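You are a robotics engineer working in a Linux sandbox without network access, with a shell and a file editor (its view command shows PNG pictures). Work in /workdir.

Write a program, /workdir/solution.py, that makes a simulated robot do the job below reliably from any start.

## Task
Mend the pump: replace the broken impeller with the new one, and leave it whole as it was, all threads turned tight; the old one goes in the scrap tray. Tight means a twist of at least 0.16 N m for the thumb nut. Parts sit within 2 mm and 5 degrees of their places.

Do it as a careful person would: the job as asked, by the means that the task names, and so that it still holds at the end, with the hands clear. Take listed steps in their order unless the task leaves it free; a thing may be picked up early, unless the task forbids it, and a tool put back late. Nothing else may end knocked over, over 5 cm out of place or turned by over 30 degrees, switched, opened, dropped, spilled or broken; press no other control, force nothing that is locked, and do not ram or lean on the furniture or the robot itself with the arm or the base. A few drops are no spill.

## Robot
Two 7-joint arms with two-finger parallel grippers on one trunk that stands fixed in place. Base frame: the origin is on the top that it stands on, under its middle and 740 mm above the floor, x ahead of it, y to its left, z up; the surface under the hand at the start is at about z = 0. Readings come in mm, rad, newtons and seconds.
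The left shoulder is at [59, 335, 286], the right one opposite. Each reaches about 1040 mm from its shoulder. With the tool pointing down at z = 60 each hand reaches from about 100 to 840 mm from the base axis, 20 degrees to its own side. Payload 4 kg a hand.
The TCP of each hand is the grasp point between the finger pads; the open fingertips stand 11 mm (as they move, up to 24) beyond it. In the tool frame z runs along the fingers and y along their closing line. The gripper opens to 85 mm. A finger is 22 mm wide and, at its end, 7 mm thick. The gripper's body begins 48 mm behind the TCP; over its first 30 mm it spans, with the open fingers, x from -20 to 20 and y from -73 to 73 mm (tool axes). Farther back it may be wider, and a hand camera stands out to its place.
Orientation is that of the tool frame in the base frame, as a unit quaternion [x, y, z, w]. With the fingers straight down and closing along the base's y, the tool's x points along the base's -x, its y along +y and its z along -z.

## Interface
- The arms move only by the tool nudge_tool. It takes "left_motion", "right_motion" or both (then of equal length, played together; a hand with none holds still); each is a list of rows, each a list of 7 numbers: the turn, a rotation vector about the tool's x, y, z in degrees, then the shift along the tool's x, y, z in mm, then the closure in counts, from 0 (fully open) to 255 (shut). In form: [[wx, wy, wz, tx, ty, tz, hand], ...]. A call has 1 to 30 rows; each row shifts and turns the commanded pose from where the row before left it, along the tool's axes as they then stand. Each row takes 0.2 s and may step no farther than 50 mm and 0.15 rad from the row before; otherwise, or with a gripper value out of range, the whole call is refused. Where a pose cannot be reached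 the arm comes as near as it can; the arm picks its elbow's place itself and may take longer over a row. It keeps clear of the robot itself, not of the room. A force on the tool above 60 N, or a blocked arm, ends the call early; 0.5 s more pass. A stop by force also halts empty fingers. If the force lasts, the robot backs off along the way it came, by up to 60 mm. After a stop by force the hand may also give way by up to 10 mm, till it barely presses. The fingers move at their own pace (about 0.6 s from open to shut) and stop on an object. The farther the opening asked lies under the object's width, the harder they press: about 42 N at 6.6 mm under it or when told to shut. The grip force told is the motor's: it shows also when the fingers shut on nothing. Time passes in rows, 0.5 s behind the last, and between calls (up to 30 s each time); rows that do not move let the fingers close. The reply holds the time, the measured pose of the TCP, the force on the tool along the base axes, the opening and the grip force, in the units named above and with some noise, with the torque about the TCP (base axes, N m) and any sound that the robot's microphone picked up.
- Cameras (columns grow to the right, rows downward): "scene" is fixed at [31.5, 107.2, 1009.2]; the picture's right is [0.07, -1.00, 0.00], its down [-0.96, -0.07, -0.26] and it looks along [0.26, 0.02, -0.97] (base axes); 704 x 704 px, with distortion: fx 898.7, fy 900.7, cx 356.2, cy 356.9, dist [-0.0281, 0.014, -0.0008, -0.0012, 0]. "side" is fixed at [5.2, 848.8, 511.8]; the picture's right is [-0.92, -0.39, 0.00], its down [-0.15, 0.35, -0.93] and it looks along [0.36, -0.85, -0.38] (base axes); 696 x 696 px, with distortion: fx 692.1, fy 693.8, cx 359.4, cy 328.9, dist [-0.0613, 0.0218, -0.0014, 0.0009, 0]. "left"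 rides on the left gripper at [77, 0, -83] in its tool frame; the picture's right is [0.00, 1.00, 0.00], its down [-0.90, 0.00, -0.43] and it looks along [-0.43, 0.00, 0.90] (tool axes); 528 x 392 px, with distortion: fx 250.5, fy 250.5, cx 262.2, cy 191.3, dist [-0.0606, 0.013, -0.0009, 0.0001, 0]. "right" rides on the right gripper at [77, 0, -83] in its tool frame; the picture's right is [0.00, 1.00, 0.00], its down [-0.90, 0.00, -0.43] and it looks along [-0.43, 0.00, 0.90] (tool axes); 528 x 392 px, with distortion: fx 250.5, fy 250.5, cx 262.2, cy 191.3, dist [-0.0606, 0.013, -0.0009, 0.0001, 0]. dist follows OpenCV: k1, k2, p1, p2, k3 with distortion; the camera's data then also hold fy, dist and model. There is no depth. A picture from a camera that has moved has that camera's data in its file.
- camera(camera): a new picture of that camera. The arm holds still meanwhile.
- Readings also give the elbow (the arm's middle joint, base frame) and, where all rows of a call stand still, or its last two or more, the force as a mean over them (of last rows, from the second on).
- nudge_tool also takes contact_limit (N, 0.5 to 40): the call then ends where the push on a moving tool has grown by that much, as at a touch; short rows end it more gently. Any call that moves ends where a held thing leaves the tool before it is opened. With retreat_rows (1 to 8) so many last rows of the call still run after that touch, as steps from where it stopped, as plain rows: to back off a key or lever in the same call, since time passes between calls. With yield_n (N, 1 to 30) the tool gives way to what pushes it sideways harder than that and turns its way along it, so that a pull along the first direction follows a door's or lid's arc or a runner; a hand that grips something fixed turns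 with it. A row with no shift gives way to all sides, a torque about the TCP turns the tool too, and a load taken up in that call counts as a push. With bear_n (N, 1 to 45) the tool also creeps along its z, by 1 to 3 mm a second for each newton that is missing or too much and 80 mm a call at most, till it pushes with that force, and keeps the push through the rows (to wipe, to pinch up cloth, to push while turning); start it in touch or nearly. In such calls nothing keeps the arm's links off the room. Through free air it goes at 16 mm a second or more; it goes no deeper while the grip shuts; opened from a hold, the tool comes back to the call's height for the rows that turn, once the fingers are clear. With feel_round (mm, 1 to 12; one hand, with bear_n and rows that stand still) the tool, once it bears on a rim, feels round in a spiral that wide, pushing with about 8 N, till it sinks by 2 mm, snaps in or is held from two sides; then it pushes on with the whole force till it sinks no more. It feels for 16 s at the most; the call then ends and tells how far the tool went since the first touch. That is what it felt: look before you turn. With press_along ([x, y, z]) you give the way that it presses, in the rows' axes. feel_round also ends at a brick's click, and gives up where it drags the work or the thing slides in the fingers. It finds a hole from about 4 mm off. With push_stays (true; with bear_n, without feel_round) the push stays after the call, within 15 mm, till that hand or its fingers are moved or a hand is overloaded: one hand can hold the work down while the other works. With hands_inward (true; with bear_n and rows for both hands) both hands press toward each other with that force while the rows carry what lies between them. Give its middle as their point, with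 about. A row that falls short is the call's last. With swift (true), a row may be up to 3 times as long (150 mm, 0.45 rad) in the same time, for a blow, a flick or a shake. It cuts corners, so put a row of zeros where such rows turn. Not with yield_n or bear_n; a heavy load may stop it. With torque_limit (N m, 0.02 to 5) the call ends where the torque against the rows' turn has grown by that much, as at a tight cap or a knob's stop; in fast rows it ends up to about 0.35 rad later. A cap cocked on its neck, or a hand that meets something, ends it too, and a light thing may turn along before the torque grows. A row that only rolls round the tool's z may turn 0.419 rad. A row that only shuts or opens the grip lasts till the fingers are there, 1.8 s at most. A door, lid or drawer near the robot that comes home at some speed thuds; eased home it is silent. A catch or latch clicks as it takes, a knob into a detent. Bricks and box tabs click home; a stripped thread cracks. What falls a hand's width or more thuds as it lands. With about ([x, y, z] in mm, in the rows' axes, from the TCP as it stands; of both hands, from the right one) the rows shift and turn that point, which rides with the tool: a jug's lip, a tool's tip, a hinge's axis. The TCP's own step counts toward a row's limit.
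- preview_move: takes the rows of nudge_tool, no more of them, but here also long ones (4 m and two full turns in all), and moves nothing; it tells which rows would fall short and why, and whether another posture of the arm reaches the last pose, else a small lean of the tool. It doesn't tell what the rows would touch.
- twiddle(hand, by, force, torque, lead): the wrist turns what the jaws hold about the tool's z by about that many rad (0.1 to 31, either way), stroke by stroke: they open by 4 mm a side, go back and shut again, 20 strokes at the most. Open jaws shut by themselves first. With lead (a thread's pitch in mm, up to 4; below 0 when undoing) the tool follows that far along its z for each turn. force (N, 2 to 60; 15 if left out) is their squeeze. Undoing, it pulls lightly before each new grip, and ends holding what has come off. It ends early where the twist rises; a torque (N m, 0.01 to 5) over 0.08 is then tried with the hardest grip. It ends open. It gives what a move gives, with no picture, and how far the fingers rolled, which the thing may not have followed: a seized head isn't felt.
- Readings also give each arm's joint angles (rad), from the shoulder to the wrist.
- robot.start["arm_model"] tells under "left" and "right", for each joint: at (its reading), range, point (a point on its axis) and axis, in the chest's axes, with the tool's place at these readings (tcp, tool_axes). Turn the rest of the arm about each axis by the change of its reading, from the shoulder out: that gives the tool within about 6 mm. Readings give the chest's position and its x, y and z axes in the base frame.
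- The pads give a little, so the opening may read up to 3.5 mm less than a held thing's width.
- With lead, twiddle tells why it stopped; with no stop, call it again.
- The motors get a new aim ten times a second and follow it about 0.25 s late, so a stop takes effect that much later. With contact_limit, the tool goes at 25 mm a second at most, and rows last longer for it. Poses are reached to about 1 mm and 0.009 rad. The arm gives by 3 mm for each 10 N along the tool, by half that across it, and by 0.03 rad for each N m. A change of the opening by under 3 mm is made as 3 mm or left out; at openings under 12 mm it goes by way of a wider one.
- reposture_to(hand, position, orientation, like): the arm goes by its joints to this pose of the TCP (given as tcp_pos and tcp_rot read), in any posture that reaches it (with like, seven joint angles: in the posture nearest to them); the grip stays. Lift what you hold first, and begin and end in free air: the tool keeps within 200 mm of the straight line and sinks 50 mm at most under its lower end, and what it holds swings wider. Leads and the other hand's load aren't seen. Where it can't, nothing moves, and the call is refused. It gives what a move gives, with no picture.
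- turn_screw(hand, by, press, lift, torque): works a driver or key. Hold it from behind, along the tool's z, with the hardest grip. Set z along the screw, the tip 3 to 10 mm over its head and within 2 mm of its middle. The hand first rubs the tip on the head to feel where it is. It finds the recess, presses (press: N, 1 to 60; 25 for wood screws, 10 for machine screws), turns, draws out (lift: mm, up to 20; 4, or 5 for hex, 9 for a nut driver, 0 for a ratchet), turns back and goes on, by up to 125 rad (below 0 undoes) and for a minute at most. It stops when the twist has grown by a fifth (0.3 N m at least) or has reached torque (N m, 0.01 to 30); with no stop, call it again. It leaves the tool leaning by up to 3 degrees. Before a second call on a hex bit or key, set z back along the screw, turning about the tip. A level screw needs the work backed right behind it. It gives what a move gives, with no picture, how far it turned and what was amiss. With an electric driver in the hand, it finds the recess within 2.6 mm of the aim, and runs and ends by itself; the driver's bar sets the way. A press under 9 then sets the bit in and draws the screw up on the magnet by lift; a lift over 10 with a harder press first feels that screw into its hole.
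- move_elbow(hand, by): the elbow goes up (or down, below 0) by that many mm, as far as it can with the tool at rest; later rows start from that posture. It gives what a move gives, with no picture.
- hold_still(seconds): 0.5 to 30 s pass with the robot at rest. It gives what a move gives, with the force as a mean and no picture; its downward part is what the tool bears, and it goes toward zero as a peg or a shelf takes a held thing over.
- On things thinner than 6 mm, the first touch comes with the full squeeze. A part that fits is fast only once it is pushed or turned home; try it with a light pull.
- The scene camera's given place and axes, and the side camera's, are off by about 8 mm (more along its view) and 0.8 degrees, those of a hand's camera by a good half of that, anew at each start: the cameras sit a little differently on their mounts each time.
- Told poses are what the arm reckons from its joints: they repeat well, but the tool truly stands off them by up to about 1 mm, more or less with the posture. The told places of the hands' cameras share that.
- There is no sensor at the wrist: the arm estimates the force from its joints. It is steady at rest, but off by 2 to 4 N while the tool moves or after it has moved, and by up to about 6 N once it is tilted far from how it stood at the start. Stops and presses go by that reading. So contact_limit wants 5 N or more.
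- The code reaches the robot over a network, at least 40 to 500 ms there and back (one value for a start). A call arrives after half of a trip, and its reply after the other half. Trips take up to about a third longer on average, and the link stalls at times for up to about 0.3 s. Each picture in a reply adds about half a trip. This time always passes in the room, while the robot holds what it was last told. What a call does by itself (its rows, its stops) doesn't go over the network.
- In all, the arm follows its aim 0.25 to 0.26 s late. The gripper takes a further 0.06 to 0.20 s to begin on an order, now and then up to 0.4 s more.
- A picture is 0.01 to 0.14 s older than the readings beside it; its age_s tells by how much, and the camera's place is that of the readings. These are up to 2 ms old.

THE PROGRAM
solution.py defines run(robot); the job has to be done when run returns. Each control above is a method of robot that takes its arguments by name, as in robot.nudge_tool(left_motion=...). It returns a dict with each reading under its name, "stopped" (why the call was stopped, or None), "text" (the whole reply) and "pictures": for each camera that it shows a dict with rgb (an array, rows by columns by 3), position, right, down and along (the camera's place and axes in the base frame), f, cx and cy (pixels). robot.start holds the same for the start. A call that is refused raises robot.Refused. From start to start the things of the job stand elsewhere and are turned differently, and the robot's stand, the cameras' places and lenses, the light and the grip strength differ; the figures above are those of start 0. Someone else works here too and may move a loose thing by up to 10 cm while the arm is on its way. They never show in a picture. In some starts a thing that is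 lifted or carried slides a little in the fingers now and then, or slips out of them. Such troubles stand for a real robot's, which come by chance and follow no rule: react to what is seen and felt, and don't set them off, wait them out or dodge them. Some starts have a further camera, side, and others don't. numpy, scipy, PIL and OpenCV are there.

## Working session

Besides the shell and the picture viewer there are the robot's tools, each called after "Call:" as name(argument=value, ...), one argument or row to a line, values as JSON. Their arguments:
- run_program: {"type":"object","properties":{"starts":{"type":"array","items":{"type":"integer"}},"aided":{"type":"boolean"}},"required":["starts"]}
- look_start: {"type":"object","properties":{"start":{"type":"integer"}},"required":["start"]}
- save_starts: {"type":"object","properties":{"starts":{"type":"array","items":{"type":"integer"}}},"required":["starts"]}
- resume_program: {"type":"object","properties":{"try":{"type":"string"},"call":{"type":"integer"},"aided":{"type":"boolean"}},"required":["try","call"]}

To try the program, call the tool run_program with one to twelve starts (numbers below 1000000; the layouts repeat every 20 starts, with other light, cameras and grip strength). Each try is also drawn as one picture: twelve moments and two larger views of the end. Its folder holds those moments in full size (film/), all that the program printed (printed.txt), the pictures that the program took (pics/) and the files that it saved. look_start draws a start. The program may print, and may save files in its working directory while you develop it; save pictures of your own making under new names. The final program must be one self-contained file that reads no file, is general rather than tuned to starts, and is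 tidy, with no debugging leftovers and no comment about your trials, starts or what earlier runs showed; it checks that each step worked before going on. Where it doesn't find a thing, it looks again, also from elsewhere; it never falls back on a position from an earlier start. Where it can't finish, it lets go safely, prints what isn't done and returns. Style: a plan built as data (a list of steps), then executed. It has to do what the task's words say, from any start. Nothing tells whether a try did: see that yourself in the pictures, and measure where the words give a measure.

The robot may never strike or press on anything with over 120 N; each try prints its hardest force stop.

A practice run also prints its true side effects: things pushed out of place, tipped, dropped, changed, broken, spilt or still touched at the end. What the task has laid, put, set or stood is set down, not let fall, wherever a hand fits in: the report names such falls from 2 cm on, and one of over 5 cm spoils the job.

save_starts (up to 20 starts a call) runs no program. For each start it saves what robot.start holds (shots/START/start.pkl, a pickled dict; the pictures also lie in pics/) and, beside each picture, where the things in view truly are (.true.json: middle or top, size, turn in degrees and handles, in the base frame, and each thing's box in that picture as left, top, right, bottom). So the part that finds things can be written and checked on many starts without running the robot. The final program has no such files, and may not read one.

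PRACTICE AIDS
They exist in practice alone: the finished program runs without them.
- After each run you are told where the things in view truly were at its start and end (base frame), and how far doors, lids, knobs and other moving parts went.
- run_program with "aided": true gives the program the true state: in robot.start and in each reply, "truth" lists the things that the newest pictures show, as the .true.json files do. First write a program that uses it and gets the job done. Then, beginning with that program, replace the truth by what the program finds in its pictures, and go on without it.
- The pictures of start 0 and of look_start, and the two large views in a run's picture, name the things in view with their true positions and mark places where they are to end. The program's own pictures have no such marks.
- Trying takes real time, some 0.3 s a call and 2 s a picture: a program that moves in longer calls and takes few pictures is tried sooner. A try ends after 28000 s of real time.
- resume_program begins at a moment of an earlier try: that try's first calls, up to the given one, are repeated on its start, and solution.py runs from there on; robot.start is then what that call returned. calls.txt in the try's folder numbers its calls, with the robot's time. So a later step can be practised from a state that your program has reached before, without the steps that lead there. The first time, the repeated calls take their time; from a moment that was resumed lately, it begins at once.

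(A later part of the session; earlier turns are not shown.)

```bash
cd /workdir && cat src/a_head.py src/b_shapes.py src/e_arm.py src/f_room.py
```

```text
"""Mend the pump: strip it, scrap the broken impeller, fit the new one, rebuild and tighten it.

The right arm does the work. Things are found and measured by fitting their outlines to the
pictures of its hand camera. Lengths are in mm and angles in degrees unless said otherwise.
"""
from contextlib import suppress
from copy import copy
from dataclasses import dataclass, field
from itertools import chain, islice, product

import cv2
import numpy as np
from scipy import ndimage
from scipy.spatial.transform import Rotation


class Trouble(Exception):
    """A step did not work."""


# ---------------------------------------------------------------- geometry

def rot(axis, degrees):
    return Rotation.from_euler(axis, degrees, degrees=True).as_matrix()


def wrap(angle, period=360.0):
    return (angle + period / 2) % period - period / 2


def ramp(value, low, high):
    return np.clip((value - low) / (high - low), 0.0, 1.0)


class Pose:
    """A position and a set of axes."""

    def __init__(self, pos=(0, 0, 0), axes=None, yaw=0.0):
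        self.pos = np.array(pos, float)
        self.axes = rot('z', yaw) if axes is None else np.array(axes, float)

    def __call__(self, points):
        return np.asarray(points, float) @ self.axes.T + self.pos

    def __mul__(self, other):
        return Pose(self(other.pos), self.axes @ other.axes)

    def inverse(self):
        return Pose(-self.axes.T @ self.pos, self.axes.T)

    def nudged(self, shift=(0, 0, 0), turn=(0, 0, 0)):
        """Shifted along, and turned about, the outer frame's axes."""
        turned = Rotation.from_rotvec(turn, degrees=True).as_matrix() @ self.axes
        return Pose(self.pos + shift, turned)

    @property
    def xy(self):
        return self.pos[:2]

    @property
    def yaw(self):
        return np.degrees(np.arctan2(self.axes[1, 0], self.axes[0, 0]))


def circle(radius, z, at=(0, 0), count=36):
    angles = np.linspace(0, 2 * np.pi, count, endpoint=False)
    return np.c_[at[0] + radius * np.cos(angles), at[1] + radius * np.sin(angles), np.full(count, z)]


def cylinder(radius, low, high, at=(0, 0)):
    return np.r_[circle(radius, low, at), circle(radius, high, at)]


def prism(corners, low, high):
    return np.array([[x, y, z] for z in (low, high) for x, y in corners], float)


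def box(xs, ys, zs):
    return prism([(x, y) for x in xs for y in ys], *zs)


def around(points, angles):
    return [points @ rot('z', angle).T for angle in angles]


# ---------------------------------------------------------------- what things look like

@dataclass(eq=False)
class Shape:
    colour: str
    pieces: list                                 # convex solids, as their corners
    holes: list = field(default_factory=list)    # rims of dark holes, as (x, y, z, radius)
    foot_holes: list = field(default_factory=list)   # those that are seen from below
    covers: list = field(default_factory=list)   # solids that hide part of the outline
    period: float = 0.0                          # turn after which it looks the same; 0 if round

    def solids(self, pose):
        return [pose(solid) for solid in self.pieces + self.covers]

    @property
    def middle(self):
        return self.pieces[0].mean(axis=0)

    def span(self, pose):
        """The heights of its lowest and its highest corner at this pose."""
        heights = np.concatenate(self.solids(pose))[:, 2]
        return heights.min(), heights.max()

    def least_turned(self, pose, yaw):
        """The upright pose that looks like this one and is turned least from a yaw."""
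        return Pose(pose.pos, yaw=yaw + (self.period and wrap(pose.yaw - yaw, self.period)))


# The pump's frame: the origin is on the table under its shaft, and x runs along the spout.
STUD_ANGLES = (60, 180, 300)
STUDS = [rot('z', angle) @ [51, 0, 0] for angle in STUD_ANGLES]
SPOUT = cylinder(11, 30, 70) @ rot('y', 90).T + [0, 0, 12]
EAR = prism([(30, -13.6), (56, -8.3), (60, -4), (60, 4), (56, 8.3), (30, 13.6)], 1.5, 3.3)
VANES = around(box((-22.8, 22.8), (-1.1, 1.1), (0, 14.8)), (0, 60, 120))

NUT = Shape('yellow', [cylinder(11.6, 8.8, 20.6), cylinder(7, 0, 8.8)], [(0, 0, 20.6, 3.1)], [(0, 0, 0, 3.1)])
CAP = Shape('red', [np.r_[cylinder(7.9, 0, 11), circle(7.4, 12.2)]], foot_holes=[(0, 0, 0, 3.1)])
TRAP = Shape('green', [cylinder(28.9, 0, 38.8)], [(0, 0, 38.8, 13.7)])
HOUSING = Shape('white', [cylinder(37.6, 0, 40.6), cylinder(16.2, 40.6, 60.6), SPOUT],
                [(0, 0, 60.6, 13.3)], period=360)
RING = Shape('white', [cylinder(36.8, 1.5, 3.3), cylinder(20.5, 3.3, 14.7)] + around(EAR, STUD_ANGLES),
             [(0, 0, 14.7, 17.6)] + [(x, y, 3.2, 3.7) for x, y, _ in STUDS],
             [(0, 0, 1.5, 17.6)] + [(x, y, 1.5, 3.7) for x, y, _ in STUDS], period=120)
IMPELLER = Shape('blue', [cylinder(22.9, 0, 2.2)] + VANES, [(0, 0, 15.7, 3.1)], [(0, 0, 0, 3.1)], period=60)
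BROKEN_IMPELLER = Shape('tan', [cylinder(22.9, 0, 2.2), cylinder(8, 0, 15.7)], [(0, 0, 15.7, 3.1)], [(0, 0, 0, 3.1)])
TRAY = Shape('yellow', [np.concatenate([np.r_[circle(9.3, 0, (x, y)), circle(11.5, 21.5, (x, y))]
                                        for x in (-31, 31) for y in (-36.2, 36.2)])], period=180)
TRAY_WALLS = Shape('yellow', around(box((39, 42.5), (-47.7, 47.7), (0, 21.5)), (0, 180))
                   + around(box((-42.5, 42.5), (44.2, 47.7), (0, 21.5)), (0, 180)))
BOARD = Shape('wood', [box((-84.7, 84.7), (-69.8, 69.8), (4, 22))], period=180,
              covers=[cylinder(42, 18, 112), SPOUT + [0, 0, 66], box((-32, 32), (-62, -20), (18, 55))]
              + [cylinder(13, 60, 140, stud) for stud in STUDS])
BARE_PUMP = Shape('wood', BOARD.pieces + [cylinder(42, 18, 66), BOARD.covers[2]]
                  + [cylinder(5, 60, 126, stud) for stud in STUDS])
THREE_NUTS = Shape('yellow', [cylinder(11.6, 121.8, 133.6, stud) for stud in STUDS],
                   [(x, y, 133.6, 3.1) for x, y, _ in STUDS], period=120)


def fingertip(opening):
    """How far the fingertips stand beyond the TCP at this opening."""
    return 10.8 + 0.925 * (np.sqrt(57.15 ** 2 - (37.6 - (85 - opening) / 2) ** 2) - 43.04)


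def finger_solids(opening):
    """The fingers and their links as convex solids in the tool frame."""
    tip, half = fingertip(opening), opening / 2
    pad = box((-11, 11), (half, half + 8), (tip - 38, tip))
    knuckle = np.r_[box((-14, 14), (half + 6, half + 17), (tip - 19, tip - 19)),
                    box((-14, 14), (half + 3, half + 34), (tip - 56, tip - 50))]
    link = np.r_[box((-19, 19), (half + 10, half + 40), (tip - 60, tip - 45)),
                 box((-19, 19), (8, 66), (-75, -75))]
    palm = box((-22, 22), (-45, 45), (-75, -55))
    return [solid * [1, side, 1] for solid in (pad, knuckle, link) for side in (1, -1)] + [palm]


# ---------------------------------------------------------------- the arm
# A stance is the TCP's x, y and z, the tool's yaw, and its lean about the fingers' closing line.

UP = np.array([0, 0, 1, 0, 0])
SHUT = 255
PITCH = 1.0


def attitude(yaw, lean):
    """The tool's axes. At yaw 0 the fingers close along y, and the camera is on the robot's side."""
    turn = Rotation.from_euler('ZY', np.stack([yaw, -lean], axis=-1), degrees=True)
    return turn.as_matrix() @ np.diag([-1.0, 1.0, -1.0])


def stance_of(tool):
    yaw = np.degrees(np.arctan2(-tool.axes[0, 1], tool.axes[1, 1]))
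    ahead, _, up = tool.axes[:, 2] @ rot('z', yaw)
    return np.r_[tool.pos, yaw, np.degrees(np.arctan2(ahead, -up))]


def tool_of(stance):
    return Pose(stance[:3], attitude(*stance[3:]))


def between(way, climb=15):
    """Stances along a way, one for each row."""
    stances = []
    for start, end in zip(way, way[1:]):
        change = end - start
        count = max(np.linalg.norm(change[:2]) / 40, abs(change[2]) / climb, np.linalg.norm(change[3:]) / 8)
        stances.extend(np.linspace(start, end, int(count) + 2)[1:])
    return np.array(stances)


class Arm:
    def __init__(self, robot, side):
        self.robot, self.side, self.closure = robot, side, 0
        self.outward = 1 if side == 'left' else -1
        joints = robot.start['arm_model'][side]
        self.shoulder = np.add(robot.start['chest position'], joints['point'][1])
        self.rest = np.r_[self.shoulder[:2] + (210, 105 * self.outward), 410, 120 * self.outward, 0]
        self.read(robot.start)

    def read(self, reply):
        axes = Rotation.from_quat(reply[f'{self.side}_tcp_rot']).as_matrix()
        self.tool = Pose(reply[f'{self.side}_tcp_pos'], axes)
        self.stance = self.unwound(stance_of(self.tool))
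        self.width = reply[f'{self.side}_grip_width']
        self.stopped = reply['stopped'] or ''
        self.gripping = self.closure == SHUT and self.width > 8 and 'left the tool' not in self.stopped

    def heading(self, stances):
        return np.degrees(np.arctan2(stances[..., 1] - self.shoulder[1], stances[..., 0] - self.shoulder[0]))

    def wrist_roll(self, stances):
        """The hand's yaw against the arm's heading, from the middle of the wrist's range."""
        return stances[..., 3] - self.heading(stances) - 154 * self.outward

    def unwound(self, stances):
        """The same stances, each with its yaw counted within the wrist's range."""
        stances = np.array(stances, float)
        stances[..., 3] -= 360 * np.round(self.wrist_roll(stances) / 360)
        return stances

    def reaches(self, stances):
        wrists = stances[:, :3] - 310 * attitude(stances[:, 3], stances[:, 4])[..., 2]
        stretch = np.linalg.norm(wrists - self.shoulder, axis=1)
        return (stretch > 266) & (stretch < 715) & (np.abs(self.wrist_roll(stances)) < 146)

    def play(self, rows, **limits):
        motion = [[float(value) for value in row] for row in rows]
        self.read(self.robot.nudge_tool(**{f'{self.side}_motion': motion}, **limits))
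        if self.closure == SHUT and not self.gripping:
            raise Trouble('the fingers are empty')
        if self.stopped and not limits:
            raise Trouble(self.stopped)

    def move(self, *way, climb=15, **limits):
        stances = between([self.stance, *way], climb)
        for first in range(0, len(stances), 30):
            tool, rows = self.tool, []
            for stance in stances[first:first + 30]:
                step = tool.inverse() * tool_of(stance)
                shift = np.round(step.pos, 1)
                turn = np.round(Rotation.from_matrix(step.axes).as_rotvec(degrees=True), 1)
                rows.append([*turn, *shift, self.closure])
                tool = tool * Pose().nudged(shift, turn)
            self.play(rows, **limits)
            if self.stopped:
                return
            if np.linalg.norm(self.tool.pos - tool.pos) > 12:
                raise Trouble('the arm falls short')

    def settle(self, goal):
        """Go to a stance close by, as exactly as the arm can."""
        for _ in range(4):
            self.move(goal, climb=5)
            error = np.abs(self.stance - goal)
            if np.hypot(*error[:2]) < 0.35 and error[2] < 1 and error[3:].max() < 0.4:
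                return
        if error.max() > 3:
            raise Trouble('the arm falls short')

    def lower(self, goal, push=6, climb=2):
        """Go down until there, or until something is felt twice; tells how far above the goal that is."""
        for _ in range(4):
            before = self.stance[2]
            self.move(goal, climb=climb, contact_limit=push)
            if not self.stopped or before - self.stance[2] < 1:
                break
        return self.stance[2] - goal[2]

    def swing(self, stance):
        """Rise as far as the arm will; then go by the joints to a stance high in the air, elbow up."""
        stance = self.unwound(stance)
        with suppress(Trouble):
            self.move(self.stance + UP * (stance[2] - self.stance[2]), climb=25)
        heading, roll = (-self.outward * np.radians([self.heading(stance), self.wrist_roll(stance)])).tolist()
        try:
            self.read(self.robot.reposture_to(
                hand=self.side, position=stance[:3].tolist(), like=[heading, 0.25, 0, 1.4, 0, 1.5, roll + 0.4],
                orientation=Rotation.from_matrix(tool_of(stance).axes).as_quat().tolist()))
        except self.robot.Refused:
            self.move(stance)

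    def draw_back(self):
        """Draw the open hand back along its fingers, and take it to its rest."""
        self.move(self.stance - 70 * np.r_[self.tool.axes[:, 2], 0, 0], self.rest, climb=25)

    def open(self, opening):
        self.closure = round((85 - opening) * 3)
        self.play([[0] * 6 + [self.closure]])

    def shut(self):
        self.closure = SHUT
        self.play([[0] * 6 + [SHUT]])

    def snatch(self):
        """Shut the fingers while the hand is already on its way up."""
        steps = [(0.5, self.closure)] * 2 + [(0.5, SHUT)] * 5 + [(2, SHUT)] * 2
        self.closure = SHUT
        self.play([[0, 0, 0, 0, 0, -step, closure] for step, closure in steps])

    def roll(self, angle, lead=0.0, press=0.0, **limits):
        """Roll clockwise (below 0: back), going press mm deeper at once and lead mm with each turn."""
        count = int(abs(angle) / 8.3) + 1
        depths = np.round(np.r_[0, press + np.linspace(0, lead * angle / 360, count + 1)[1:]], 1)
        self.play([[0, 0, round(angle / count, 1), 0, 0, step, self.closure] for step in np.diff(depths)], **limits)

    def twiddle(self, angle, torque):
        """Turn clockwise by this angle at most, and let go. Tells whether the torque was reached."""
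        self.read(self.robot.twiddle(hand=self.side, by=float(np.radians(angle)), lead=PITCH, force=25, torque=torque))
        self.closure, self.gripping = round((85 - self.width) * 3), False
        return 'rose to the torque' in self.stopped


# ---------------------------------------------------------------- room to move

CELL = 2.5
FLOOR = np.stack(np.meshgrid(np.arange(-100, 600, CELL), np.arange(-480, 420, CELL), [0.0], indexing='ij'),
                 axis=-1)[:, :, 0]
BACK = 445                  # what stands beyond this x is taken to be as tall as a leaflet
CLUTTER_TOP, LEAFLET_TOP = 45, 275
ROBOT = [cylinder(55, 0, 60), cylinder(40, 0, 105, (45, 0)), cylinder(27, 0, 999),
         cylinder(50, 0, 999, (60, 330)), cylinder(50, 0, 999, (60, -330))]


def cell_of(points):
    cells = np.round((points[..., :2] - FLOOR[0, 0, :2]) / CELL).astype(int)
    return tuple(np.moveaxis(np.clip(cells, 0, np.array(FLOOR.shape[:2]) - 1), -1, 0))


def footprint(solid, grow=0):
    mask = np.zeros(FLOOR.shape[:2], np.uint8)
    cv2.fillConvexPoly(mask, cv2.convexHull(np.stack(cell_of(solid)[::-1], axis=1).astype(np.int32)), 1)
    return cv2.dilate(mask, cv2.getStructuringElement(cv2.MORPH_ELLIPSE, (2 * grow + 1,) * 2)) > 0


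def bare_mat(view):
    """The cells of the floor that a view shows, from well above, as bare mat."""
    rays = FLOOR - view.camera.pos
    steep = np.hypot(rays[..., 0], rays[..., 1]) < -1.1 * rays[..., 2]
    pixels = view.project(FLOOR[steep])
    bare = np.zeros_like(steep)
    bare[steep] = view.shows(pixels) & view.at(ndimage.binary_opening(view.share('mat') > 0.5, iterations=3), pixels)
    return bare


def hand_balls(opening):
    """Balls (x, y, z, radius) that hold the hand, its camera and the wrist, in the tool frame."""
    tip, half = fingertip(opening), opening / 2
    finger = [(5, half + 3, tip - 5, 6), (5, half + 6, tip - 18, 8), (3, half + 11, tip - 32, 12),
              (3, half + 17, tip - 48, 15), (9, 55 + half / 4, -62, 10), (9, 58, -95, 11), (6, 28, -70, 20)]
    fingers = np.concatenate([np.multiply(finger, (x, y, 1, 1)) for x in (1, -1) for y in (1, -1)])
    return np.r_[fingers, [(0, 0, -105, 42), (0, 0, -160, 46), (0, 0, -220, 50),
                           (84, 0, -93, 34), (50, 0, -180, 36)]]


class Room:
    """What stands on the table, as a map of heights."""

    def __init__(self, bare, solids):
        heights = np.where(bare, 0, np.where(FLOOR[..., 0] > BACK, LEAFLET_TOP, CLUTTER_TOP))
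        for solid in ROBOT + solids:
            heights = np.maximum(heights, footprint(solid) * int(np.ceil(solid[:, 2].max())))
        self.levels = [(top, CELL * (ndimage.distance_transform_edt(heights < top) - 0.5))
                       for top in np.unique(heights[heights > 0])]

    def gap(self, centres, radii):
        """For each set of balls, how near it comes to anything."""
        cells = cell_of(centres)
        gaps = [np.hypot(np.maximum(distance[cells], 0), np.maximum(centres[..., 2] - top, 0))
                for top, distance in self.levels]
        return (np.min(gaps, axis=0) - radii).min(axis=-1)

    def hand_gap(self, stances, opening):
        balls = hand_balls(opening)
        turned = np.einsum('sij,bj->sbi', attitude(stances[:, 3], stances[:, 4]), balls[:, :3])
        return self.gap(stances[:, None, :3] + turned, balls[:, 3])

    def solids_gap(self, solids, shifts):
        """The gap round these solids if they stand on the floor, for each shift of them."""
        middles = np.array([solid.mean(axis=0) * (1, 1, 0) for solid in solids])
        radii = [np.linalg.norm((solid - middle)[:, :2], axis=1).max() for solid, middle in zip(solids, middles)]
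        return self.gap(shifts[:, None] + middles, np.array(radii))
```

```bash
cd /workdir && cat src/g_job.py; cat shots.py; cat ed.py; cat mk.sh
```

```text
# ---------------------------------------------------------------- the parts

@dataclass
class Grip:
    width: float        # of the part, where the fingers take it
    opening: float      # of the fingers round it
    tips: float         # how far the fingertips stand from the part's foot
    jaws: tuple = tuple(range(0, 180, 15))   # directions across the part in which the fingers may close
    aside: float = 0    # how far to the left of that line they stand

    @property
    def hand_yaws(self):
        return np.add.outer(self.jaws, (90, 270)).ravel()


@dataclass(eq=False)
class Part:
    name: str
    shape: Shape
    seat: tuple         # its foot's place in the pump's frame
    mouth: float        # the height of its foot from which the pump guides it
    grip: Grip          # from its top
    foot_grip: Grip     # from its foot, should it have tumbled
    key: float = 15     # it fits again after this turn
    push: float = 6     # newtons that seat it
    slack: float = 2.2  # it has gone in if it comes this near to its seat


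NUTS = [Part(f'thumb nut {number}', NUT, (x, y, 113), 121, Grip(24, 33, 5), Grip(14, 28, 7.5), slack=1.2)
        for number, (x, y, _) in enumerate(STUDS, 1)]
CLAMP_RING = Part('clamp ring', RING, (0, 0, 109), 127, Grip(41, 52, 4.8),
                  Grip(74, 85, 7, jaws=(90, 210, 330), aside=6.5), key=360)
PUMP_HOUSING = Part('housing', HOUSING, (0, 0, 66), 105, Grip(33, 44, 45),
                    Grip(75, 85, 38, jaws=(60, 90, 120)), key=360)
COIN_TRAP = Part('coin trap', TRAP, (0, 0, 66), 100, Grip(58, 68, 22, jaws=(30, 90, 150)),
                 Grip(58, 70, 20), key=360)
LOCK_CAP = Part('lock cap', CAP, (0, 0, 87), 96, Grip(16, 27, 1.3), Grip(16, 27, 5.5), push=18)
OLD_IMPELLER = Part('broken impeller', BROKEN_IMPELLER, (0, 0, 71), 96, Grip(46, 52, 6.5, jaws=(120,)),
                    Grip(46, 58, 5))
NEW_IMPELLER = Part('new impeller', IMPELLER, (0, 0, 71), 96, Grip(46, 52, 3, jaws=(0, 60, 120)),
                    Grip(46, 58, 5), key=60, slack=9)
STACK = [CLAMP_RING, PUMP_HOUSING, COIN_TRAP, LOCK_CAP]
PARTS = [*NUTS, *STACK, OLD_IMPELLER, NEW_IMPELLER]

THREAD_TURNS = 6.15         # from where a nut catches to where it bears on the ring
SNUG, FIRM = 0.25, 0.45     # N m, as the wrist reads them
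CARRY = 152                 # what travels at this height clears the pump
BOARD_TOP, TRAY_FLOOR = 22, 4
LOOKOUTS = [(400, -190, 320, 0, -20), (380, 110, 320, 0, -20), (270, -30, 320, 0, -20),
            (270, -230, 320, -90, -20), (240, 150, 320, -90, -20), (200, -90, 320, -90, -20)]
MEETING, MEETING_YAW = (400, -150, 410), 80     # where the hands meet, and the way from right to left
SECOND_TRIES = [(0, 0), (0, 0), (1.2, 0), (-1.2, 0), (0, 1.2), (0, -1.2), (2.2, 0), (-2.2, 0)]


def apart(first, second):
    """How much two poses differ, in mm or degrees."""
    return max(np.linalg.norm(first.xy - second.xy), abs(wrap(first.yaw - second.yaw)))


def upright(pose, z):
    return Pose([*pose.xy, z], yaw=pose.yaw)


def in_reach(xy):
    return (np.abs(xy - np.array([255, -30])) < (235, 350)).all(axis=-1)


class Eyes:
    """Looking and getting about: knows where things are, and keeps the hand clear of them."""

    def __init__(self, robot):
        self.robot = robot
        self.left, self.right = Arm(robot, 'left'), Arm(robot, 'right')
        self.arm = self.right                                   # the one at work
        self.lens, self.mat = Lens(), None
        self.bare = np.zeros(FLOOR.shape[:2], bool)
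        self.pump = self.tray = None
        self.loose = {}                                         # part: its pose, if off the pump
        self.turns = {nut: THREAD_TURNS for nut in NUTS}        # how far each nut is screwed on
        self.held = self.grip = self.hold = None                # a part, its grip, its pose in the tool frame

    # ------------------------------------------------------------ what is where

    def seat_of(self, part, z=None):
        if z is None:
            z = part.seat[2] + PITCH * (THREAD_TURNS - max(0, self.turns.get(part, THREAD_TURNS)))
        return self.pump * Pose([*part.seat[:2], z])

    def pose_of(self, part):
        if part is self.held:
            return self.arm.tool * self.hold
        return self.loose.get(part) or self.seat_of(part)

    def on_pump(self, part):
        return np.linalg.norm(self.pose_of(part).xy - self.seat_of(part).xy) < 10

    def in_tray(self, part):
        return np.linalg.norm(self.pose_of(part).xy - self.tray.xy) < 28

    def ground(self, xy):
        """The height of what a thing that lies here rests on."""
        for pose, shape, z in ((self.pump, BOARD, BOARD_TOP), (self.tray, TRAY, TRAY_FLOOR)):
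            if pose and (np.abs(pose.inverse()([*xy, 0])[:2]) < shape.pieces[0].max(axis=0)[:2]).all():
                return z
        return 0

    def room(self, less=(), more=()):
        things = [(self.pump, BOARD), (self.tray, TRAY_WALLS)]
        things += [(pose, part.shape) for part, pose in self.loose.items() if part is not self.held]
        solids = [solid for pose, shape in things if pose and pose not in less for solid in shape.solids(pose)]
        return Room(self.bare, solids + list(more))

    def claim(self, shape, pose):
        """Take the ground under a known thing off the map of unknown clutter."""
        for piece in shape.pieces:
            self.bare |= footprint(pose(piece), grow=3)

    # ------------------------------------------------------------ getting about

    def travel(self, goal):
        """Go up, across and down to a stance, by way of the middle if the hand can't turn on the way."""
        arm, room = self.arm, self.room()
        here, goal = arm.stance, arm.unwound(goal)
        below = here[2] - self.held.shape.span(self.pose_of(self.held))[0] if self.held else 25
        up, over = (stance + UP * max(0, CARRY + below - stance[2]) for stance in (here, goal))
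        middle = [290, np.clip((here[1] + goal[1]) / 2, -200, 100), max(up[2], over[2])]
        ways = [up, over], [up, np.r_[middle, here[3:]], np.r_[middle, goal[3:]], over]
        way = max(ways, key=lambda way: min(room.hand_gap(between(way)[:-1 or None], arm.width).min(initial=3), 3))
        arm.move(*way, goal)
        if np.abs(arm.stance - goal).max() > 4:
            arm.settle(goal)

    def rate(self, stances, opening, room, margin=2):
        """How good each stance is; -inf where it is out of reach or the hand has no room."""
        gap = room.hand_gap(stances, opening)
        roll = np.abs(self.arm.wrist_roll(stances) + 14 * self.arm.outward)
        merit = np.minimum(gap, 18) - roll / 30 - 2 * np.abs(stances[:, 4])
        return np.where(self.arm.reaches(stances) & (gap > margin), merit, -np.inf)

    def look(self):
        arm = self.arm
        picture = self.robot.camera(camera=arm.side)['pictures'][arm.side]
        view = View(picture, self.lens, self.mat, [arm.tool(solid) for solid in finger_solids(arm.width)])
        if self.pump:
            self.bare |= bare_mat(view)
        return view

    def look_down(self, xy, z=225, yaw=-90):
        """A view from over a place, or from as near to that as the hand has room."""
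        wish = np.array([*xy, z, yaw, 0])
        changes = [(0, 0, rise, turn, 0) for rise in (0, 40, 80) for turn in range(-180, 180, 30)]
        stances = self.arm.unwound(wish + sorted(changes, key=lambda change: change[2] + abs(change[3])))
        fine = self.arm.reaches(stances) & (self.room().hand_gap(stances, self.arm.width) > 15)
        self.travel(stances[fine][0] if fine.any() else LOOKOUTS[2])
        return self.look()

    def looks_around(self, xy):
        """Views from ever farther from a place."""
        yield self.look_down(xy, 225, self.arm.stance[3])
        yield self.look_down(xy, 260, self.arm.stance[3] + 120)
        for stance in sorted(LOOKOUTS, key=lambda stance: np.linalg.norm(stance[:2] - xy)):
            self.travel(stance)
            yield self.look()

    def past_hand(self, view):
        return view.behind(self.held.shape.solids(self.pose_of(self.held))) if self.held else view

    # ------------------------------------------------------------ finding things

    def survey(self):
        """Find the pump, measure the camera against it, and then find the tray and the new impeller."""
        self.pump, views, boards = None, [], []
        for stance in LOOKOUTS:
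            self.travel(stance)
            views.append(self.look())
            self.mat = np.median([view.mat for view in views], axis=0)
            self.bare |= bare_mat(views[-1])
            boards += [fit([BOARD], found.pose, views[-1:], (30, 30, 15, 1, 1, 10))
                       for found in search(BOARD, views[-1], 0, in_reach)[:2]]
            if len(views) >= 3 and any(found.support > 0.6 and found.count > 100 for found in boards):
                break
        else:
            raise Trouble('the pump is not to be seen')
        pump = upright(max(boards, key=lambda found: found.count * found.support).pose, 0)
        views = self.calibrate(pump, views)
        self.bare = np.any([bare_mat(view) for view in views], axis=0)
        self.claim(BOARD, self.pump)
        self.tray = self.seek('the tray', TRAY, self.pump.xy, views)
        self.loose[NEW_IMPELLER] = self.seek('the new impeller', IMPELLER, self.pump.xy, views)

    def calibrate(self, pump, far):
        near = [self.look_down(pump.xy + (0, aside), z, yaw)
                for aside, z, yaw in ((40, 220, -10), (-40, 250, -70), (40, 235, -130), (-30, 220, -190))]
        give, lens_give = (30, 30, 0, 0, 0, 10), (5, 5, 10, 0.5, 0.5, 0.5, 0.6)
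        pump = match_outline(BOARD, pump, near[0], 40, range(-6, 7, 3))[1]
        pump = fit([BOARD], pump, near, give, (16, 10, 6), lens_give).pose
        pump = max((pump, pump.nudged(turn=(0, 0, 180))),
                   key=lambda pose: sum(match_outline(THREE_NUTS, pose, view, 12, [0])[0] for view in near))
        pump = fit([BOARD, THREE_NUTS], pump, near, give, (12, 8, 5, 3), lens_give).pose
        pump = fit([BOARD, THREE_NUTS], pump, near + far, give, (6, 4, 3, 2, 2), lens_give).pose
        if min(fit([BOARD, THREE_NUTS], pump, [view], (0.5,) * 3 + (0,) * 3, (2,)).support for view in near) < 0.6:
            self.lens.adjust(np.zeros(7))
            raise Trouble('the views of the pump do not agree')
        self.pump = pump
        return far + near

    def seek(self, name, shape, near, views=(), taken=()):
        """Search for a thing in these views and then in new ones, starting near a place."""
        def candidates(view):
            for z in (0,) if shape in (BOARD, TRAY) else (0, BOARD_TOP, TRAY_FLOOR):
                def allowed(xy):
                    return (in_reach(xy) and (shape in (BOARD, TRAY) or self.ground(xy) == z)
                            and all(np.linalg.norm(xy - other) > 15 for other in taken))
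                yield from (found for found in search(shape, view, z, allowed)
                            if found.support > 0.6 and allowed(found.pose.xy))

        for batch in chain([views], ([self.past_hand(view)] for view in self.looks_around(near))):
            found = [found for view in batch for found in candidates(view)]
            if found:
                pose = max(found, key=lambda found: found.count * found.support ** 2).pose
                self.claim(shape, pose)
                return pose
        raise Trouble(f'{name} is not to be seen')

    def likely_places(self, part, alike):
        """Where the middle of a lost part may be: in its seat if it was lost there, or where views suggest."""
        if self.on_pump(part):
            yield self.seat_of(part)(part.shape.middle)
        floor = FLOOR[::2, ::2][in_reach(FLOOR[::2, ::2, :2])]
        last, views = self.loose[part].xy, []
        odds = np.exp(-np.linalg.norm(floor[:, :2] - last, axis=1) / 400) * (1 + self.bare[cell_of(floor)]) / 2
        for view in self.looks_around(last):
            views.append(view.behind(alike))
            vote, place = likeliest_place(part.shape, views, floor, odds)
            if vote > 0.04:
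                yield place
                odds[np.linalg.norm(floor[:, :2] - place[:2], axis=1) < 30] = 0

    def locate(self, part):
        """The pose of a part that may lie any way up, from three close views."""
        things = [(other.shape, self.pose_of(other)) for other in PARTS if other is not part] + [(TRAY, self.tray)]
        alike = [solid for shape, pose in things if shape.colour == part.shape.colour for solid in shape.solids(pose)]
        for place in self.likely_places(part, alike):
            views = [self.look_down(place[:2], place[2] + 95, yaw).behind(alike) for yaw in (-30, -130, -230)]
            found = fit_any_way(part.shape, place, views)
            if found.support > 0.55 and found.count > 60:
                return found.pose
        raise Trouble(f'the {part.name} is not to be seen')

    def sight_pump(self, view):
        """Measure the pump in this view, or else find it again. Tells whether it was where expected."""
        found = fit([BOARD], upright(self.pump, 0), [self.past_hand(view)], (2, 2, 0.4, 0, 0, 1.5), (6, 3, 2, 2))
        if found.support > 0.6 and found.count > 60:
            self.pump = upright(found.pose, 0)
            return True
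        pump = self.seek('the pump', BOARD, self.pump.xy, [self.past_hand(view)])
        self.pump = BOARD.least_turned(pump, self.pump.yaw)
        return False

    def sight(self, part, view):
        """Measure a part in this view, or else find it again. Tells whether it was where expected."""
        if part not in self.loose:
            return self.sight_pump(view)
        before = self.loose[part]
        found = settle_on(part.shape, before, view, 14)
        if found and found.support > 0.55:
            self.loose[part] = found.pose
            return True
        others = [pose.xy for other, pose in self.loose.items() if other is not part]
        pose = self.seek(f'the {part.name}', part.shape, before.xy, [view], others)
        self.loose[part] = part.shape.least_turned(pose, before.yaw)
        return False

    def sight_tray(self, view):
        view = self.past_hand(view)
        found = settle_on(TRAY, self.tray, view, 10)
        there = found and found.support > 0.5 and found.count > 40
        self.tray = found.pose if there else self.seek('the tray', TRAY, self.tray.xy, [view])
        return there

    def pump_lifted(self, part, view):
        """Whether the pump has come up with a part that is being drawn off it."""
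        fits = [fit([BOARD], self.pump.nudged((0, 0, rise)), [self.past_hand(view)], (3, 3, 5, 2, 2, 2), (8, 4, 2))
                for rise in (0, 8, 16)]
        return max(fits, key=lambda found: found.count).pose([*part.seat[:2], 0])[2] > 5

    def above_seat(self, part, view, heights=(0,)):
        """How far above its seat the view shows a part on the pump; None if it is not seen there."""
        if not self.sight_pump(view):
            return None
        seat = self.seat_of(part, part.seat[2])
        found = max((fit([part.shape], seat.nudged((0, 0, height)), [view], (0.5, 0.5, 2, 0, 0, 0), (4, 2, 2))
                     for height in heights), key=lambda found: found.count)
        there = found.support > 0.3 and np.linalg.norm(found.pose.xy - seat.xy) < 2
        return found.pose.pos[2] - part.seat[2] if there else None
import sys,glob,json,re,os
from mont import mont
import numpy as np
run,a,b=sys.argv[1],float(sys.argv[2]),float(sys.argv[3]); cols=int(sys.argv[4]) if len(sys.argv)>4 else 4; sc=float(sys.argv[5]) if len(sys.argv)>5 else .7
calls=[l.split() for l in open(f'runs/{run}/calls.txt') if 'camera' in l]
pics=sorted((p for p in glob.glob(f'runs/{run}/pics/*.png') if not os.path.basename(p).startswith('000')),key=lambda p:int(os.path.basename(p).split('_')[0]))
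print(len(calls),len(pics))
sel=[(c,p) for c,p in zip(calls,pics) if a<=float(c[1])<=b]
for c,p in sel:
    d=json.load(open(p[:-3]+'json')); R=np.array([d['right'],d['down'],d['along']]).T
    T=R@np.array([[0,1,0],[-.9,0,-.43],[-.43,0,.9]]); tcp=np.array(d['position'])-T@[77,0,-83]
    print(c[0],c[1],os.path.basename(p),tcp.round(),'yaw',round(np.degrees(np.arctan2(-T[0,1],T[1,1]))),'tilt',round(np.degrees(np.arccos(min(1,-T[2,2]/np.linalg.norm(T[:,2]))))))
if os.path.exists('v/a.png'): os.remove('v/a.png')
mont([p for c,p in sel],cols,'v/a.png',sc,[f'#{c[0]} {c[1]}' for c,p in sel])
def sub(path, old, new, count=1):
    s=open(path).read(); assert old in s, (path, old[:60]); open(path,'w').write(s.replace(old,new,count))
def cut(path, start, end, new):
    s=open(path).read(); a=s.index(start); b=s.index(end,a) if end else len(s); open(path,'w').write(s[:a]+new+s[b:])
A,B,C,D,E,F,G,H,I=['src/'+n+'.py' for n in 'a_head b_shapes c_view d_fit e_arm f_room g_job h_hands i_plan'.split()]
#!/bin/bash
# mk.sh [dev] [extra line]
cd /workdir; cat src/[a-i]_*.py > solution.py
if [ "$1" = dev ]; then cat dev.py >> solution.py; [ -n "$2" ] && echo "$2" >> solution.py; fi
python -c "import ast;ast.parse(open('/workdir/solution.py').read())" && wc -l solution.py
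```

```bash
cd /workdir && cat src/c_view.py src/d_fit.py
```

```text
# ---------------------------------------------------------------- pictures

def mat_colour(rgb, hint=None):
    """The mat's colour in this picture: its commonest tint, near the hinted one if given."""
    pixels = rgb[::3, ::3].reshape(-1, 3)
    logs = np.log(pixels)
    tints = logs[:, [0, 2]] - logs[:, [1]]
    if hint is None:
        greenish = tints.sum(axis=1) < -0.1
        tint = np.median(tints[greenish], axis=0)
    else:
        tint = np.log(hint[[0, 2]] / hint[1])
    for radius in (0.07, 0.05, 0.04):
        near = (np.linalg.norm(tints - tint, axis=1) < radius) & (pixels[:, 1] > 55)
        if near.mean() < 0.03:
            return hint
        tint = tints[near].mean(axis=0)
    return np.median(pixels[near], axis=0)


class Lens:
    """How a camera differs from what is told of it: its place on its mount and its focal length."""

    def __init__(self):
        self.adjust(np.zeros(7))

    def adjust(self, errors):
        self.errors = np.array(errors)
        self.mount = Pose().nudged(errors[:3], errors[3:6])
        self.zoom = 1 + errors[6] / 100


class View:
    """A picture with its camera, and its colours measured against the mat's."""

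    def __init__(self, picture, lens, mat_hint=None, hiding=()):
        axes = np.array([picture['right'], picture['down'], picture['along']], float).T
        self.told = Pose(picture['position'], axes)
        self.lens = lens
        self.focal = np.array([picture['f'], picture.get('fy', picture['f'])], float)
        self.centre = np.array([picture['cx'], picture['cy']], float)
        self.dist = np.array(picture.get('dist', np.zeros(5)), float)
        rgb = cv2.GaussianBlur(np.asarray(picture['rgb'], np.float32), (0, 0), 0.7) + 4
        self.mat = mat_colour(rgb, mat_hint)
        self.rgb = rgb / self.mat.astype(np.float32)
        self.size = rgb.shape[:2]
        self.hidden = self.paint(hiding, grow=2)
        self.maps = {}

    @property
    def camera(self):
        return self.told * self.lens.mount

    def project(self, points):
        local = self.camera.inverse()(points)
        flat = np.clip(local[..., :2] / np.maximum(local[..., 2:], 1.0), -3, 3)
        k1, k2, p1, p2, k3 = self.dist
        x, y = flat[..., 0], flat[..., 1]
        r2 = np.minimum(x * x + y * y, 2.5)
        gain = 1 + r2 * (k1 + r2 * (k2 + r2 * k3))
        bent = np.stack([x * gain + 2 * p1 * x * y + p2 * (r2 + 2 * x * x),
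                         y * gain + 2 * p2 * x * y + p1 * (r2 + 2 * y * y)], axis=-1)
        return bent * self.focal * self.lens.zoom + self.centre

    def on_level(self, pixel, z):
        """Where a pixel's ray meets the level z."""
        bent = (np.reshape(pixel, (1, 1, 2)) - self.centre) / (self.focal * self.lens.zoom)
        flat = cv2.undistortPoints(bent, np.eye(3), self.dist).ravel()
        camera = self.camera
        ray = camera.axes @ [*flat, 1.0]
        return camera.pos + ray * (z - camera.pos[2]) / min(ray[2], -1e-3)

    def paint(self, solids, grow=0):
        """A mask of the pixels that these convex solids cover."""
        mask = np.zeros(self.size, np.uint8)
        for solid in solids:
            hull = cv2.convexHull(np.round(self.project(solid) * 16).astype(np.int32))
            cv2.fillConvexPoly(mask, hull, 1, shift=4)
        return cv2.dilate(mask, np.ones((2 * grow + 1,) * 2, np.uint8)) > 0

    def behind(self, solids):
        """The same view, less what these solids hide."""
        view = copy(self)
        view.hidden = self.hidden | self.paint(solids, grow=2)
        return view

    def shows(self, pixels, margin=3):
        """Which of these pixels lie in the picture and clear of the fingers."""
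        limits = np.array(self.size[::-1]) - 1
        inside = ((pixels >= margin) & (pixels <= limits - margin)).all(axis=-1)
        return inside & ~self.at(self.hidden, pixels)

    def at(self, image, pixels):
        nearest = np.clip(np.round(pixels).astype(int), 0, np.array(self.size[::-1]) - 1)
        return image[nearest[..., 1], nearest[..., 0]]

    def share(self, colour):
        """How much each pixel, from 0 to 1, is of this colour."""
        if colour not in self.maps:
            logs = np.log(self.rgb)
            if colour == 'mat':
                logs = cv2.GaussianBlur(logs, (0, 0), 1.2)
            red, blue = logs[..., 0] - logs[..., 1], logs[..., 2] - logs[..., 1]
            self.maps[colour] = COLOURS[colour](red, blue, logs.mean(axis=2)).astype(np.float32)
        return self.maps[colour]


# Colours by log(red / green), log(blue / green) and log(brightness), all relative to the mat.
COLOURS = {
    'wood': lambda r, b, v: (ramp(r, .14, .24) * ramp(r, .58, .48)
                             * ramp(b, -.08, -.16) * ramp(b, -.65, -.5)),
    'tan': lambda r, b, v: ramp(r, .12, .22) * ramp(b, -.1, -.18) * ramp(b, -.58, -.42),
    'yellow': lambda r, b, v: ramp(b, -.3, -.55) * ramp(r, -.05, .05) * ramp(r, .7, .6),
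    'blue': lambda r, b, v: ramp(b - r, .25, .55) * ramp(r, -.05, -.2) * ramp(b, .03, .12),
    'green': lambda r, b, v: ramp(-r - b, .2, .45) * ramp(r, -.05, -.15) * ramp(b, -.05, -.15),
    'red': lambda r, b, v: ramp(r, .4, .7) * ramp(b, -.4, -.25),
    'white': lambda r, b, v: (np.maximum(ramp(v, .15, .3), ramp(r + b, .05, .11) * ramp(v, -.35, -.15))
                              * ramp(np.hypot(r - .1, b - .03), .26, .18)),
    'mat': lambda r, b, v: (ramp(np.abs(r + b + .01), .085, .065) * ramp(np.abs(r - b - .05), .21, .17)
                            * ramp(v, -.7, -.55) * ramp(v, .6, .5)),
}


# ---------------------------------------------------------------- fitting shapes to pictures

def outline(shape, pose, view):
    """Visible points of the shape's outline and holes: (own points, outward normals, on a hole?)."""
    points, normals, on_hole = [], [], []
    solids = [pose(piece) for piece in shape.pieces]
    for index, piece in enumerate(shape.pieces):
        pixels = view.project(solids[index])
        corners = cv2.convexHull(pixels.astype(np.float32), returnPoints=False).ravel()
        corners = np.r_[corners, corners[0]]
        run = np.r_[0, np.cumsum(np.linalg.norm(np.diff(pixels[corners], axis=0), axis=1))]
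        marks = np.arange(0.7, min(run[-1], 4000), 2.0)
        own, ahead = (np.stack([np.interp(marks + step, run, piece[corners, axis]) for axis in range(3)], 1)
                      for step in (0, 0.2))
        here = view.project(pose(own))
        along = view.project(pose(ahead)) - here
        normal = along[:, ::-1] * [1, -1] / (np.linalg.norm(along, axis=1, keepdims=True) + 1e-9)
        normal *= np.sign(((here - pixels.mean(axis=0)) * normal).sum(axis=1, keepdims=True))
        others = view.paint(solids[:index] + solids[index + 1:] + [pose(cover) for cover in shape.covers])
        keep = ~view.at(others, here + 1.5 * normal) & ~view.at(others, here + 3 * normal)
        points.append(own[keep])
        normals.append(normal[keep])
        on_hole.append(np.zeros(keep.sum(), bool))
    eye = pose.inverse()(view.camera.pos) - shape.middle
    facing = eye[2] / np.linalg.norm(eye)
    for x, y, z, radius in shape.holes if facing > 0.25 else shape.foot_holes if facing < -0.25 else []:
        own = circle(radius, z, (x, y), 18 if radius < 6 else 48)
        here = view.project(pose(own))
        along = np.roll(here, -1, axis=0) - np.roll(here, 1, axis=0)
        normal = along[:, ::-1] * [1, -1] / (np.linalg.norm(along, axis=1, keepdims=True) + 1e-9)
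        points.append(own)
        normals.append(normal * np.sign(((here.mean(axis=0) - here) * normal).sum(axis=1, keepdims=True)))
        on_hole.append(np.ones(len(own), bool))
    points, normals, on_hole = (np.concatenate(part) for part in (points, normals, on_hole))
    here = view.project(pose(points))
    keep = view.shows(here - 2 * normals) & view.shows(here + 2 * normals)
    return points[keep], normals[keep], on_hole[keep]


def find_edges(shape, pose, view, reach):
    """For each outline point, the edge of the shape's colour within reach pixels across it."""
    points, normals, on_hole = outline(shape, pose, view)
    if not len(points):
        return points, normals, normals, on_hole, on_hole
    here = view.project(pose(points))
    steps = np.arange(-reach - 2.5, reach + 2.6, 0.5)
    grid = (here[:, None] + steps[None, :, None] * normals[:, None]).astype(np.float32)
    rgb, share = (cv2.remap(image, grid[..., 0], grid[..., 1], cv2.INTER_LINEAR, None, cv2.BORDER_REPLICATE)
                  for image in (view.rgb, view.share(shape.colour)))
    slope = np.linalg.norm(rgb[:, 2:] - rgb[:, :-2], axis=2)[:, 3:-3]
    light = rgb.sum(axis=2)
    leaves = share[:, :-8] - share[:, 8:]
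    darkens = ramp(light[:, 1:-7] / light[:, 7:-1], 1.05, 1.5)
    score = np.sqrt(slope) * np.where(on_hole[:, None], darkens, leaves)
    peak = (slope[:, 1:-1] >= slope[:, :-2]) & (slope[:, 1:-1] > slope[:, 2:])
    offsets = steps[5:-5]
    score = score[:, 1:-1] * peak * np.exp(-0.5 * (offsets / (reach + 1.0)) ** 2)
    rows, best = np.arange(len(points)), score.argmax(axis=1)
    before, top, after = (slope[rows, best + shift] for shift in range(3))
    offset = offsets[best] + 0.25 * np.clip((after - before) / (2 * top - before - after + 1e-9), -1, 1)
    return points, normals, here + offset[:, None] * normals, on_hole, score[rows, best] > 0.06


@dataclass
class Fit:
    pose: Pose
    support: float      # share of the visible outline that lies on an edge
    count: int          # how many points do


def fit(shapes, pose, views, give, reaches=(5, 3, 2, 2), lens_give=(0,) * 7):
    """Fit shapes that share one pose to the views.

    give tells how far each of x, y, z and the turns about them may stray (0 holds it).
    With lens_give, the views' lens is adjusted as well.
    """
    lens = views[0].lens
    give = np.r_[give, 0.3, 0.5, lens_give]
    free = give > 0
    values = np.r_[np.zeros(8), lens.errors]

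    def apply(chosen):
        values[free] = chosen
        if free[8:].any():
            lens.adjust(values[8:])
        return pose.nudged(values[:3], values[3:6])

    def misses(chosen, matches):
        moved, result = apply(chosen), []
        for view, (points, normals, edges, on_hole, found) in matches:
            across = ((view.project(moved(points[found])) - edges[found]) * normals[found]).sum(axis=1)
            result.append(across + np.where(on_hole[found], values[7], values[6]))
        return np.concatenate(result)

    best = values[free]
    for reach in reaches:
        matches = [(view, find_edges(shape, apply(best), view, reach)) for view in views for shape in shapes]
        total = sum(len(match[0]) for _, match in matches)
        if total < 8:
            return Fit(apply(best), 0.0, 0)
        for _ in range(4):
            miss = misses(best, matches)
            slopes = np.stack([misses(best + step, matches) - miss for step in 0.01 * np.eye(len(best))], 1) / 0.01
            weight = 1 / (1 + (miss / (0.25 * reach)) ** 2)
            prior = 1 / give[free] ** 2
            best = best - np.linalg.solve((slopes.T * weight) @ slopes + np.diag(prior),
                                          (slopes.T * weight) @ miss + prior * best)
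    count = int((np.abs(misses(best, matches)) < 1.0).sum())
    return Fit(apply(best), count / total, count)


def centred(shape, place, axes):
    """The pose in which a shape with these axes has its middle at a place."""
    return Pose(place - axes @ shape.middle, axes)


def match_outline(shape, pose, view, window, turns):
    """Slide the shape's silhouette over the picture, at each of the turns: (score, best pose)."""
    votes = np.where(view.hidden, 0, 2 * view.share(shape.colour) - 1).astype(np.float32)
    anchor = pose(shape.middle)
    best = -1.0, pose
    for turn in turns:
        turned = centred(shape, anchor, rot('z', turn) @ pose.axes)
        body = view.paint([turned(piece) for piece in shape.pieces])
        if body.sum() < 12:
            continue
        band = int(np.clip(np.sqrt(body.sum()) / 8, 2, 7))
        brush = cv2.getStructuringElement(cv2.MORPH_ELLIPSE, (2 * band + 1,) * 2)
        clear = ~view.paint([turned(cover) for cover in shape.covers])
        inner = body & (cv2.erode(body.astype(np.uint8), brush) == 0) & clear
        outer = ~body & (cv2.dilate(body.astype(np.uint8), brush) > 0) & clear
        stencil = (inner / max(inner.sum(), 1) - outer / max(outer.sum(), 1)).astype(np.float32) / 2
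        left, top, wide, high = cv2.boundingRect((inner | outer).astype(np.uint8))
        if not wide:
            continue
        area = np.pad(votes, window)[top:top + high + 2 * window, left:left + wide + 2 * window]
        scores = cv2.matchTemplate(area, stencil[top:top + high, left:left + wide], cv2.TM_CCORR)
        _, score, _, shift = cv2.minMaxLoc(scores)
        if score > best[0]:
            moved = view.on_level(view.project(anchor) + shift - window, anchor[2])
            best = score, turned.nudged(moved - anchor)
    return best


def vane_yaw(pose, view):
    """An impeller's yaw, from the bright top edges of its vanes."""
    yaws = np.arange(0, 360, 1.5)
    tops = np.stack([circle(radius, 14.8, count=len(yaws)) for radius in range(10, 22, 2)]) + pose.pos
    pixels = view.project(tops).astype(np.float32)
    light = cv2.remap(view.rgb, pixels[..., 0], pixels[..., 1], cv2.INTER_LINEAR).sum(axis=(0, 2))
    ridge = light - np.maximum(np.roll(light, 7), np.roll(light, -7))
    folded = ndimage.gaussian_filter1d(ridge.reshape(6, -1).sum(axis=0), 1.5, mode='wrap')
    return pose.yaw + wrap(yaws[folded.argmax()] - pose.yaw, 60)


UPRIGHT = (30, 30, 0, 0, 0, 0)


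def settle_on(shape, pose, view, window):
    """The shape, upright at the pose's height, within window pixels of that pose; or None.

    It keeps the pose's yaw unless the view speaks for another.
    """
    turns = wrap(np.arange(0, shape.period, 6), shape.period) if shape.period else [0]
    score, match = match_outline(shape, pose, view, window, turns)
    if score < 0.3:
        return None
    if shape is IMPELLER:
        match = fit([shape], match, [view], UPRIGHT, (4, 2)).pose
        return fit([shape], Pose(match.pos, yaw=vane_yaw(match, view)), [view], UPRIGHT, (2, 2))
    if not shape.period:
        return fit([shape], match, [view], UPRIGHT)
    turned = fit([shape], match, [view], (*UPRIGHT[:5], 20))
    unturned = fit([shape], Pose(turned.pose.pos, pose.axes), [view], (*UPRIGHT[:5], 0.4))
    return turned if turned.count > unturned.count + 10 else unturned


def patches(shape, view, z):
    """How much each pixel is the middle of a patch of the shape's colour and size; and that size."""
    radius = np.linalg.norm(shape.pieces[0][:, :2], axis=1).max()
    scale = radius * view.focal[0] / (view.camera.pos[2] - z)
    share = np.where(view.hidden, 0, view.share(shape.colour)).astype(np.float32)
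    return cv2.GaussianBlur(share, (0, 0), 0.6 * scale) - cv2.GaussianBlur(share, (0, 0), 1.2 * scale), scale


def search(shape, view, z, allowed):
    """All places in a view where the shape seems to stand at height z, best first."""
    middle = shape.middle[2] + z
    blob, scale = patches(shape, view, middle)
    peaks = np.argwhere((blob == ndimage.maximum_filter(blob, int(scale) + 3)) & (blob > 0.04))
    places = [view.on_level(peak[::-1].astype(float), middle) for peak in
              sorted(peaks, key=lambda peak: -blob[tuple(peak)])]
    fits = [settle_on(shape, Pose([*place[:2], z]), view, int(0.6 * scale) + 3)
            for place in [place for place in places if allowed(place[:2])][:8]]
    return sorted((found for found in fits if found), key=lambda found: -found.support)


def likeliest_place(shape, views, floor, odds):
    """Where above these floor points the views agree best on a patch like the shape: (vote, place)."""
    maps = [patches(shape, view, 30)[0] for view in views]
    best = 0, None
    for z in range(8, 130, 6):
        places = floor + (0, 0, z)
        pixels = [view.project(places) for view in views]
        seen = np.array([view.shows(spots) for view, spots in zip(views, pixels)])
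        votes = np.array([view.at(image, spots) for view, image, spots in zip(views, maps, pixels)]) * seen
        vote = odds * votes.sum(axis=0) / (seen.sum(axis=0) + 1) * (seen.sum(axis=0) > 1)
        best = max(best, (vote.max(), places[vote.argmax()]), key=lambda option: option[0])
    return best


def fit_any_way(shape, place, views):
    """The best fit of a shape with its middle near a place, whichever way it lies."""
    spins = np.arange(0, shape.period or 1, 15)
    matches = []
    for way in chain(product([0], (0, 180), spins), product(range(0, 360, 30), (45, 90, 135), spins[::3])):
        pose = centred(shape, place, Rotation.from_euler('ZYZ', way, degrees=True).as_matrix())
        scores, poses = zip(*(match_outline(shape, pose, view, 15, [0]) for view in views))
        matches.append((sum(scores), Pose(np.mean([found.pos for found in poses], axis=0), pose.axes)))
    matches.sort(key=lambda match: -match[0])
    fits = [fit([shape], pose, views, (10,) * 6, (8, 5, 3, 2)) for _, pose in matches[:38]]
    return max(fits, key=lambda found: found.count * found.support ** 2)
```

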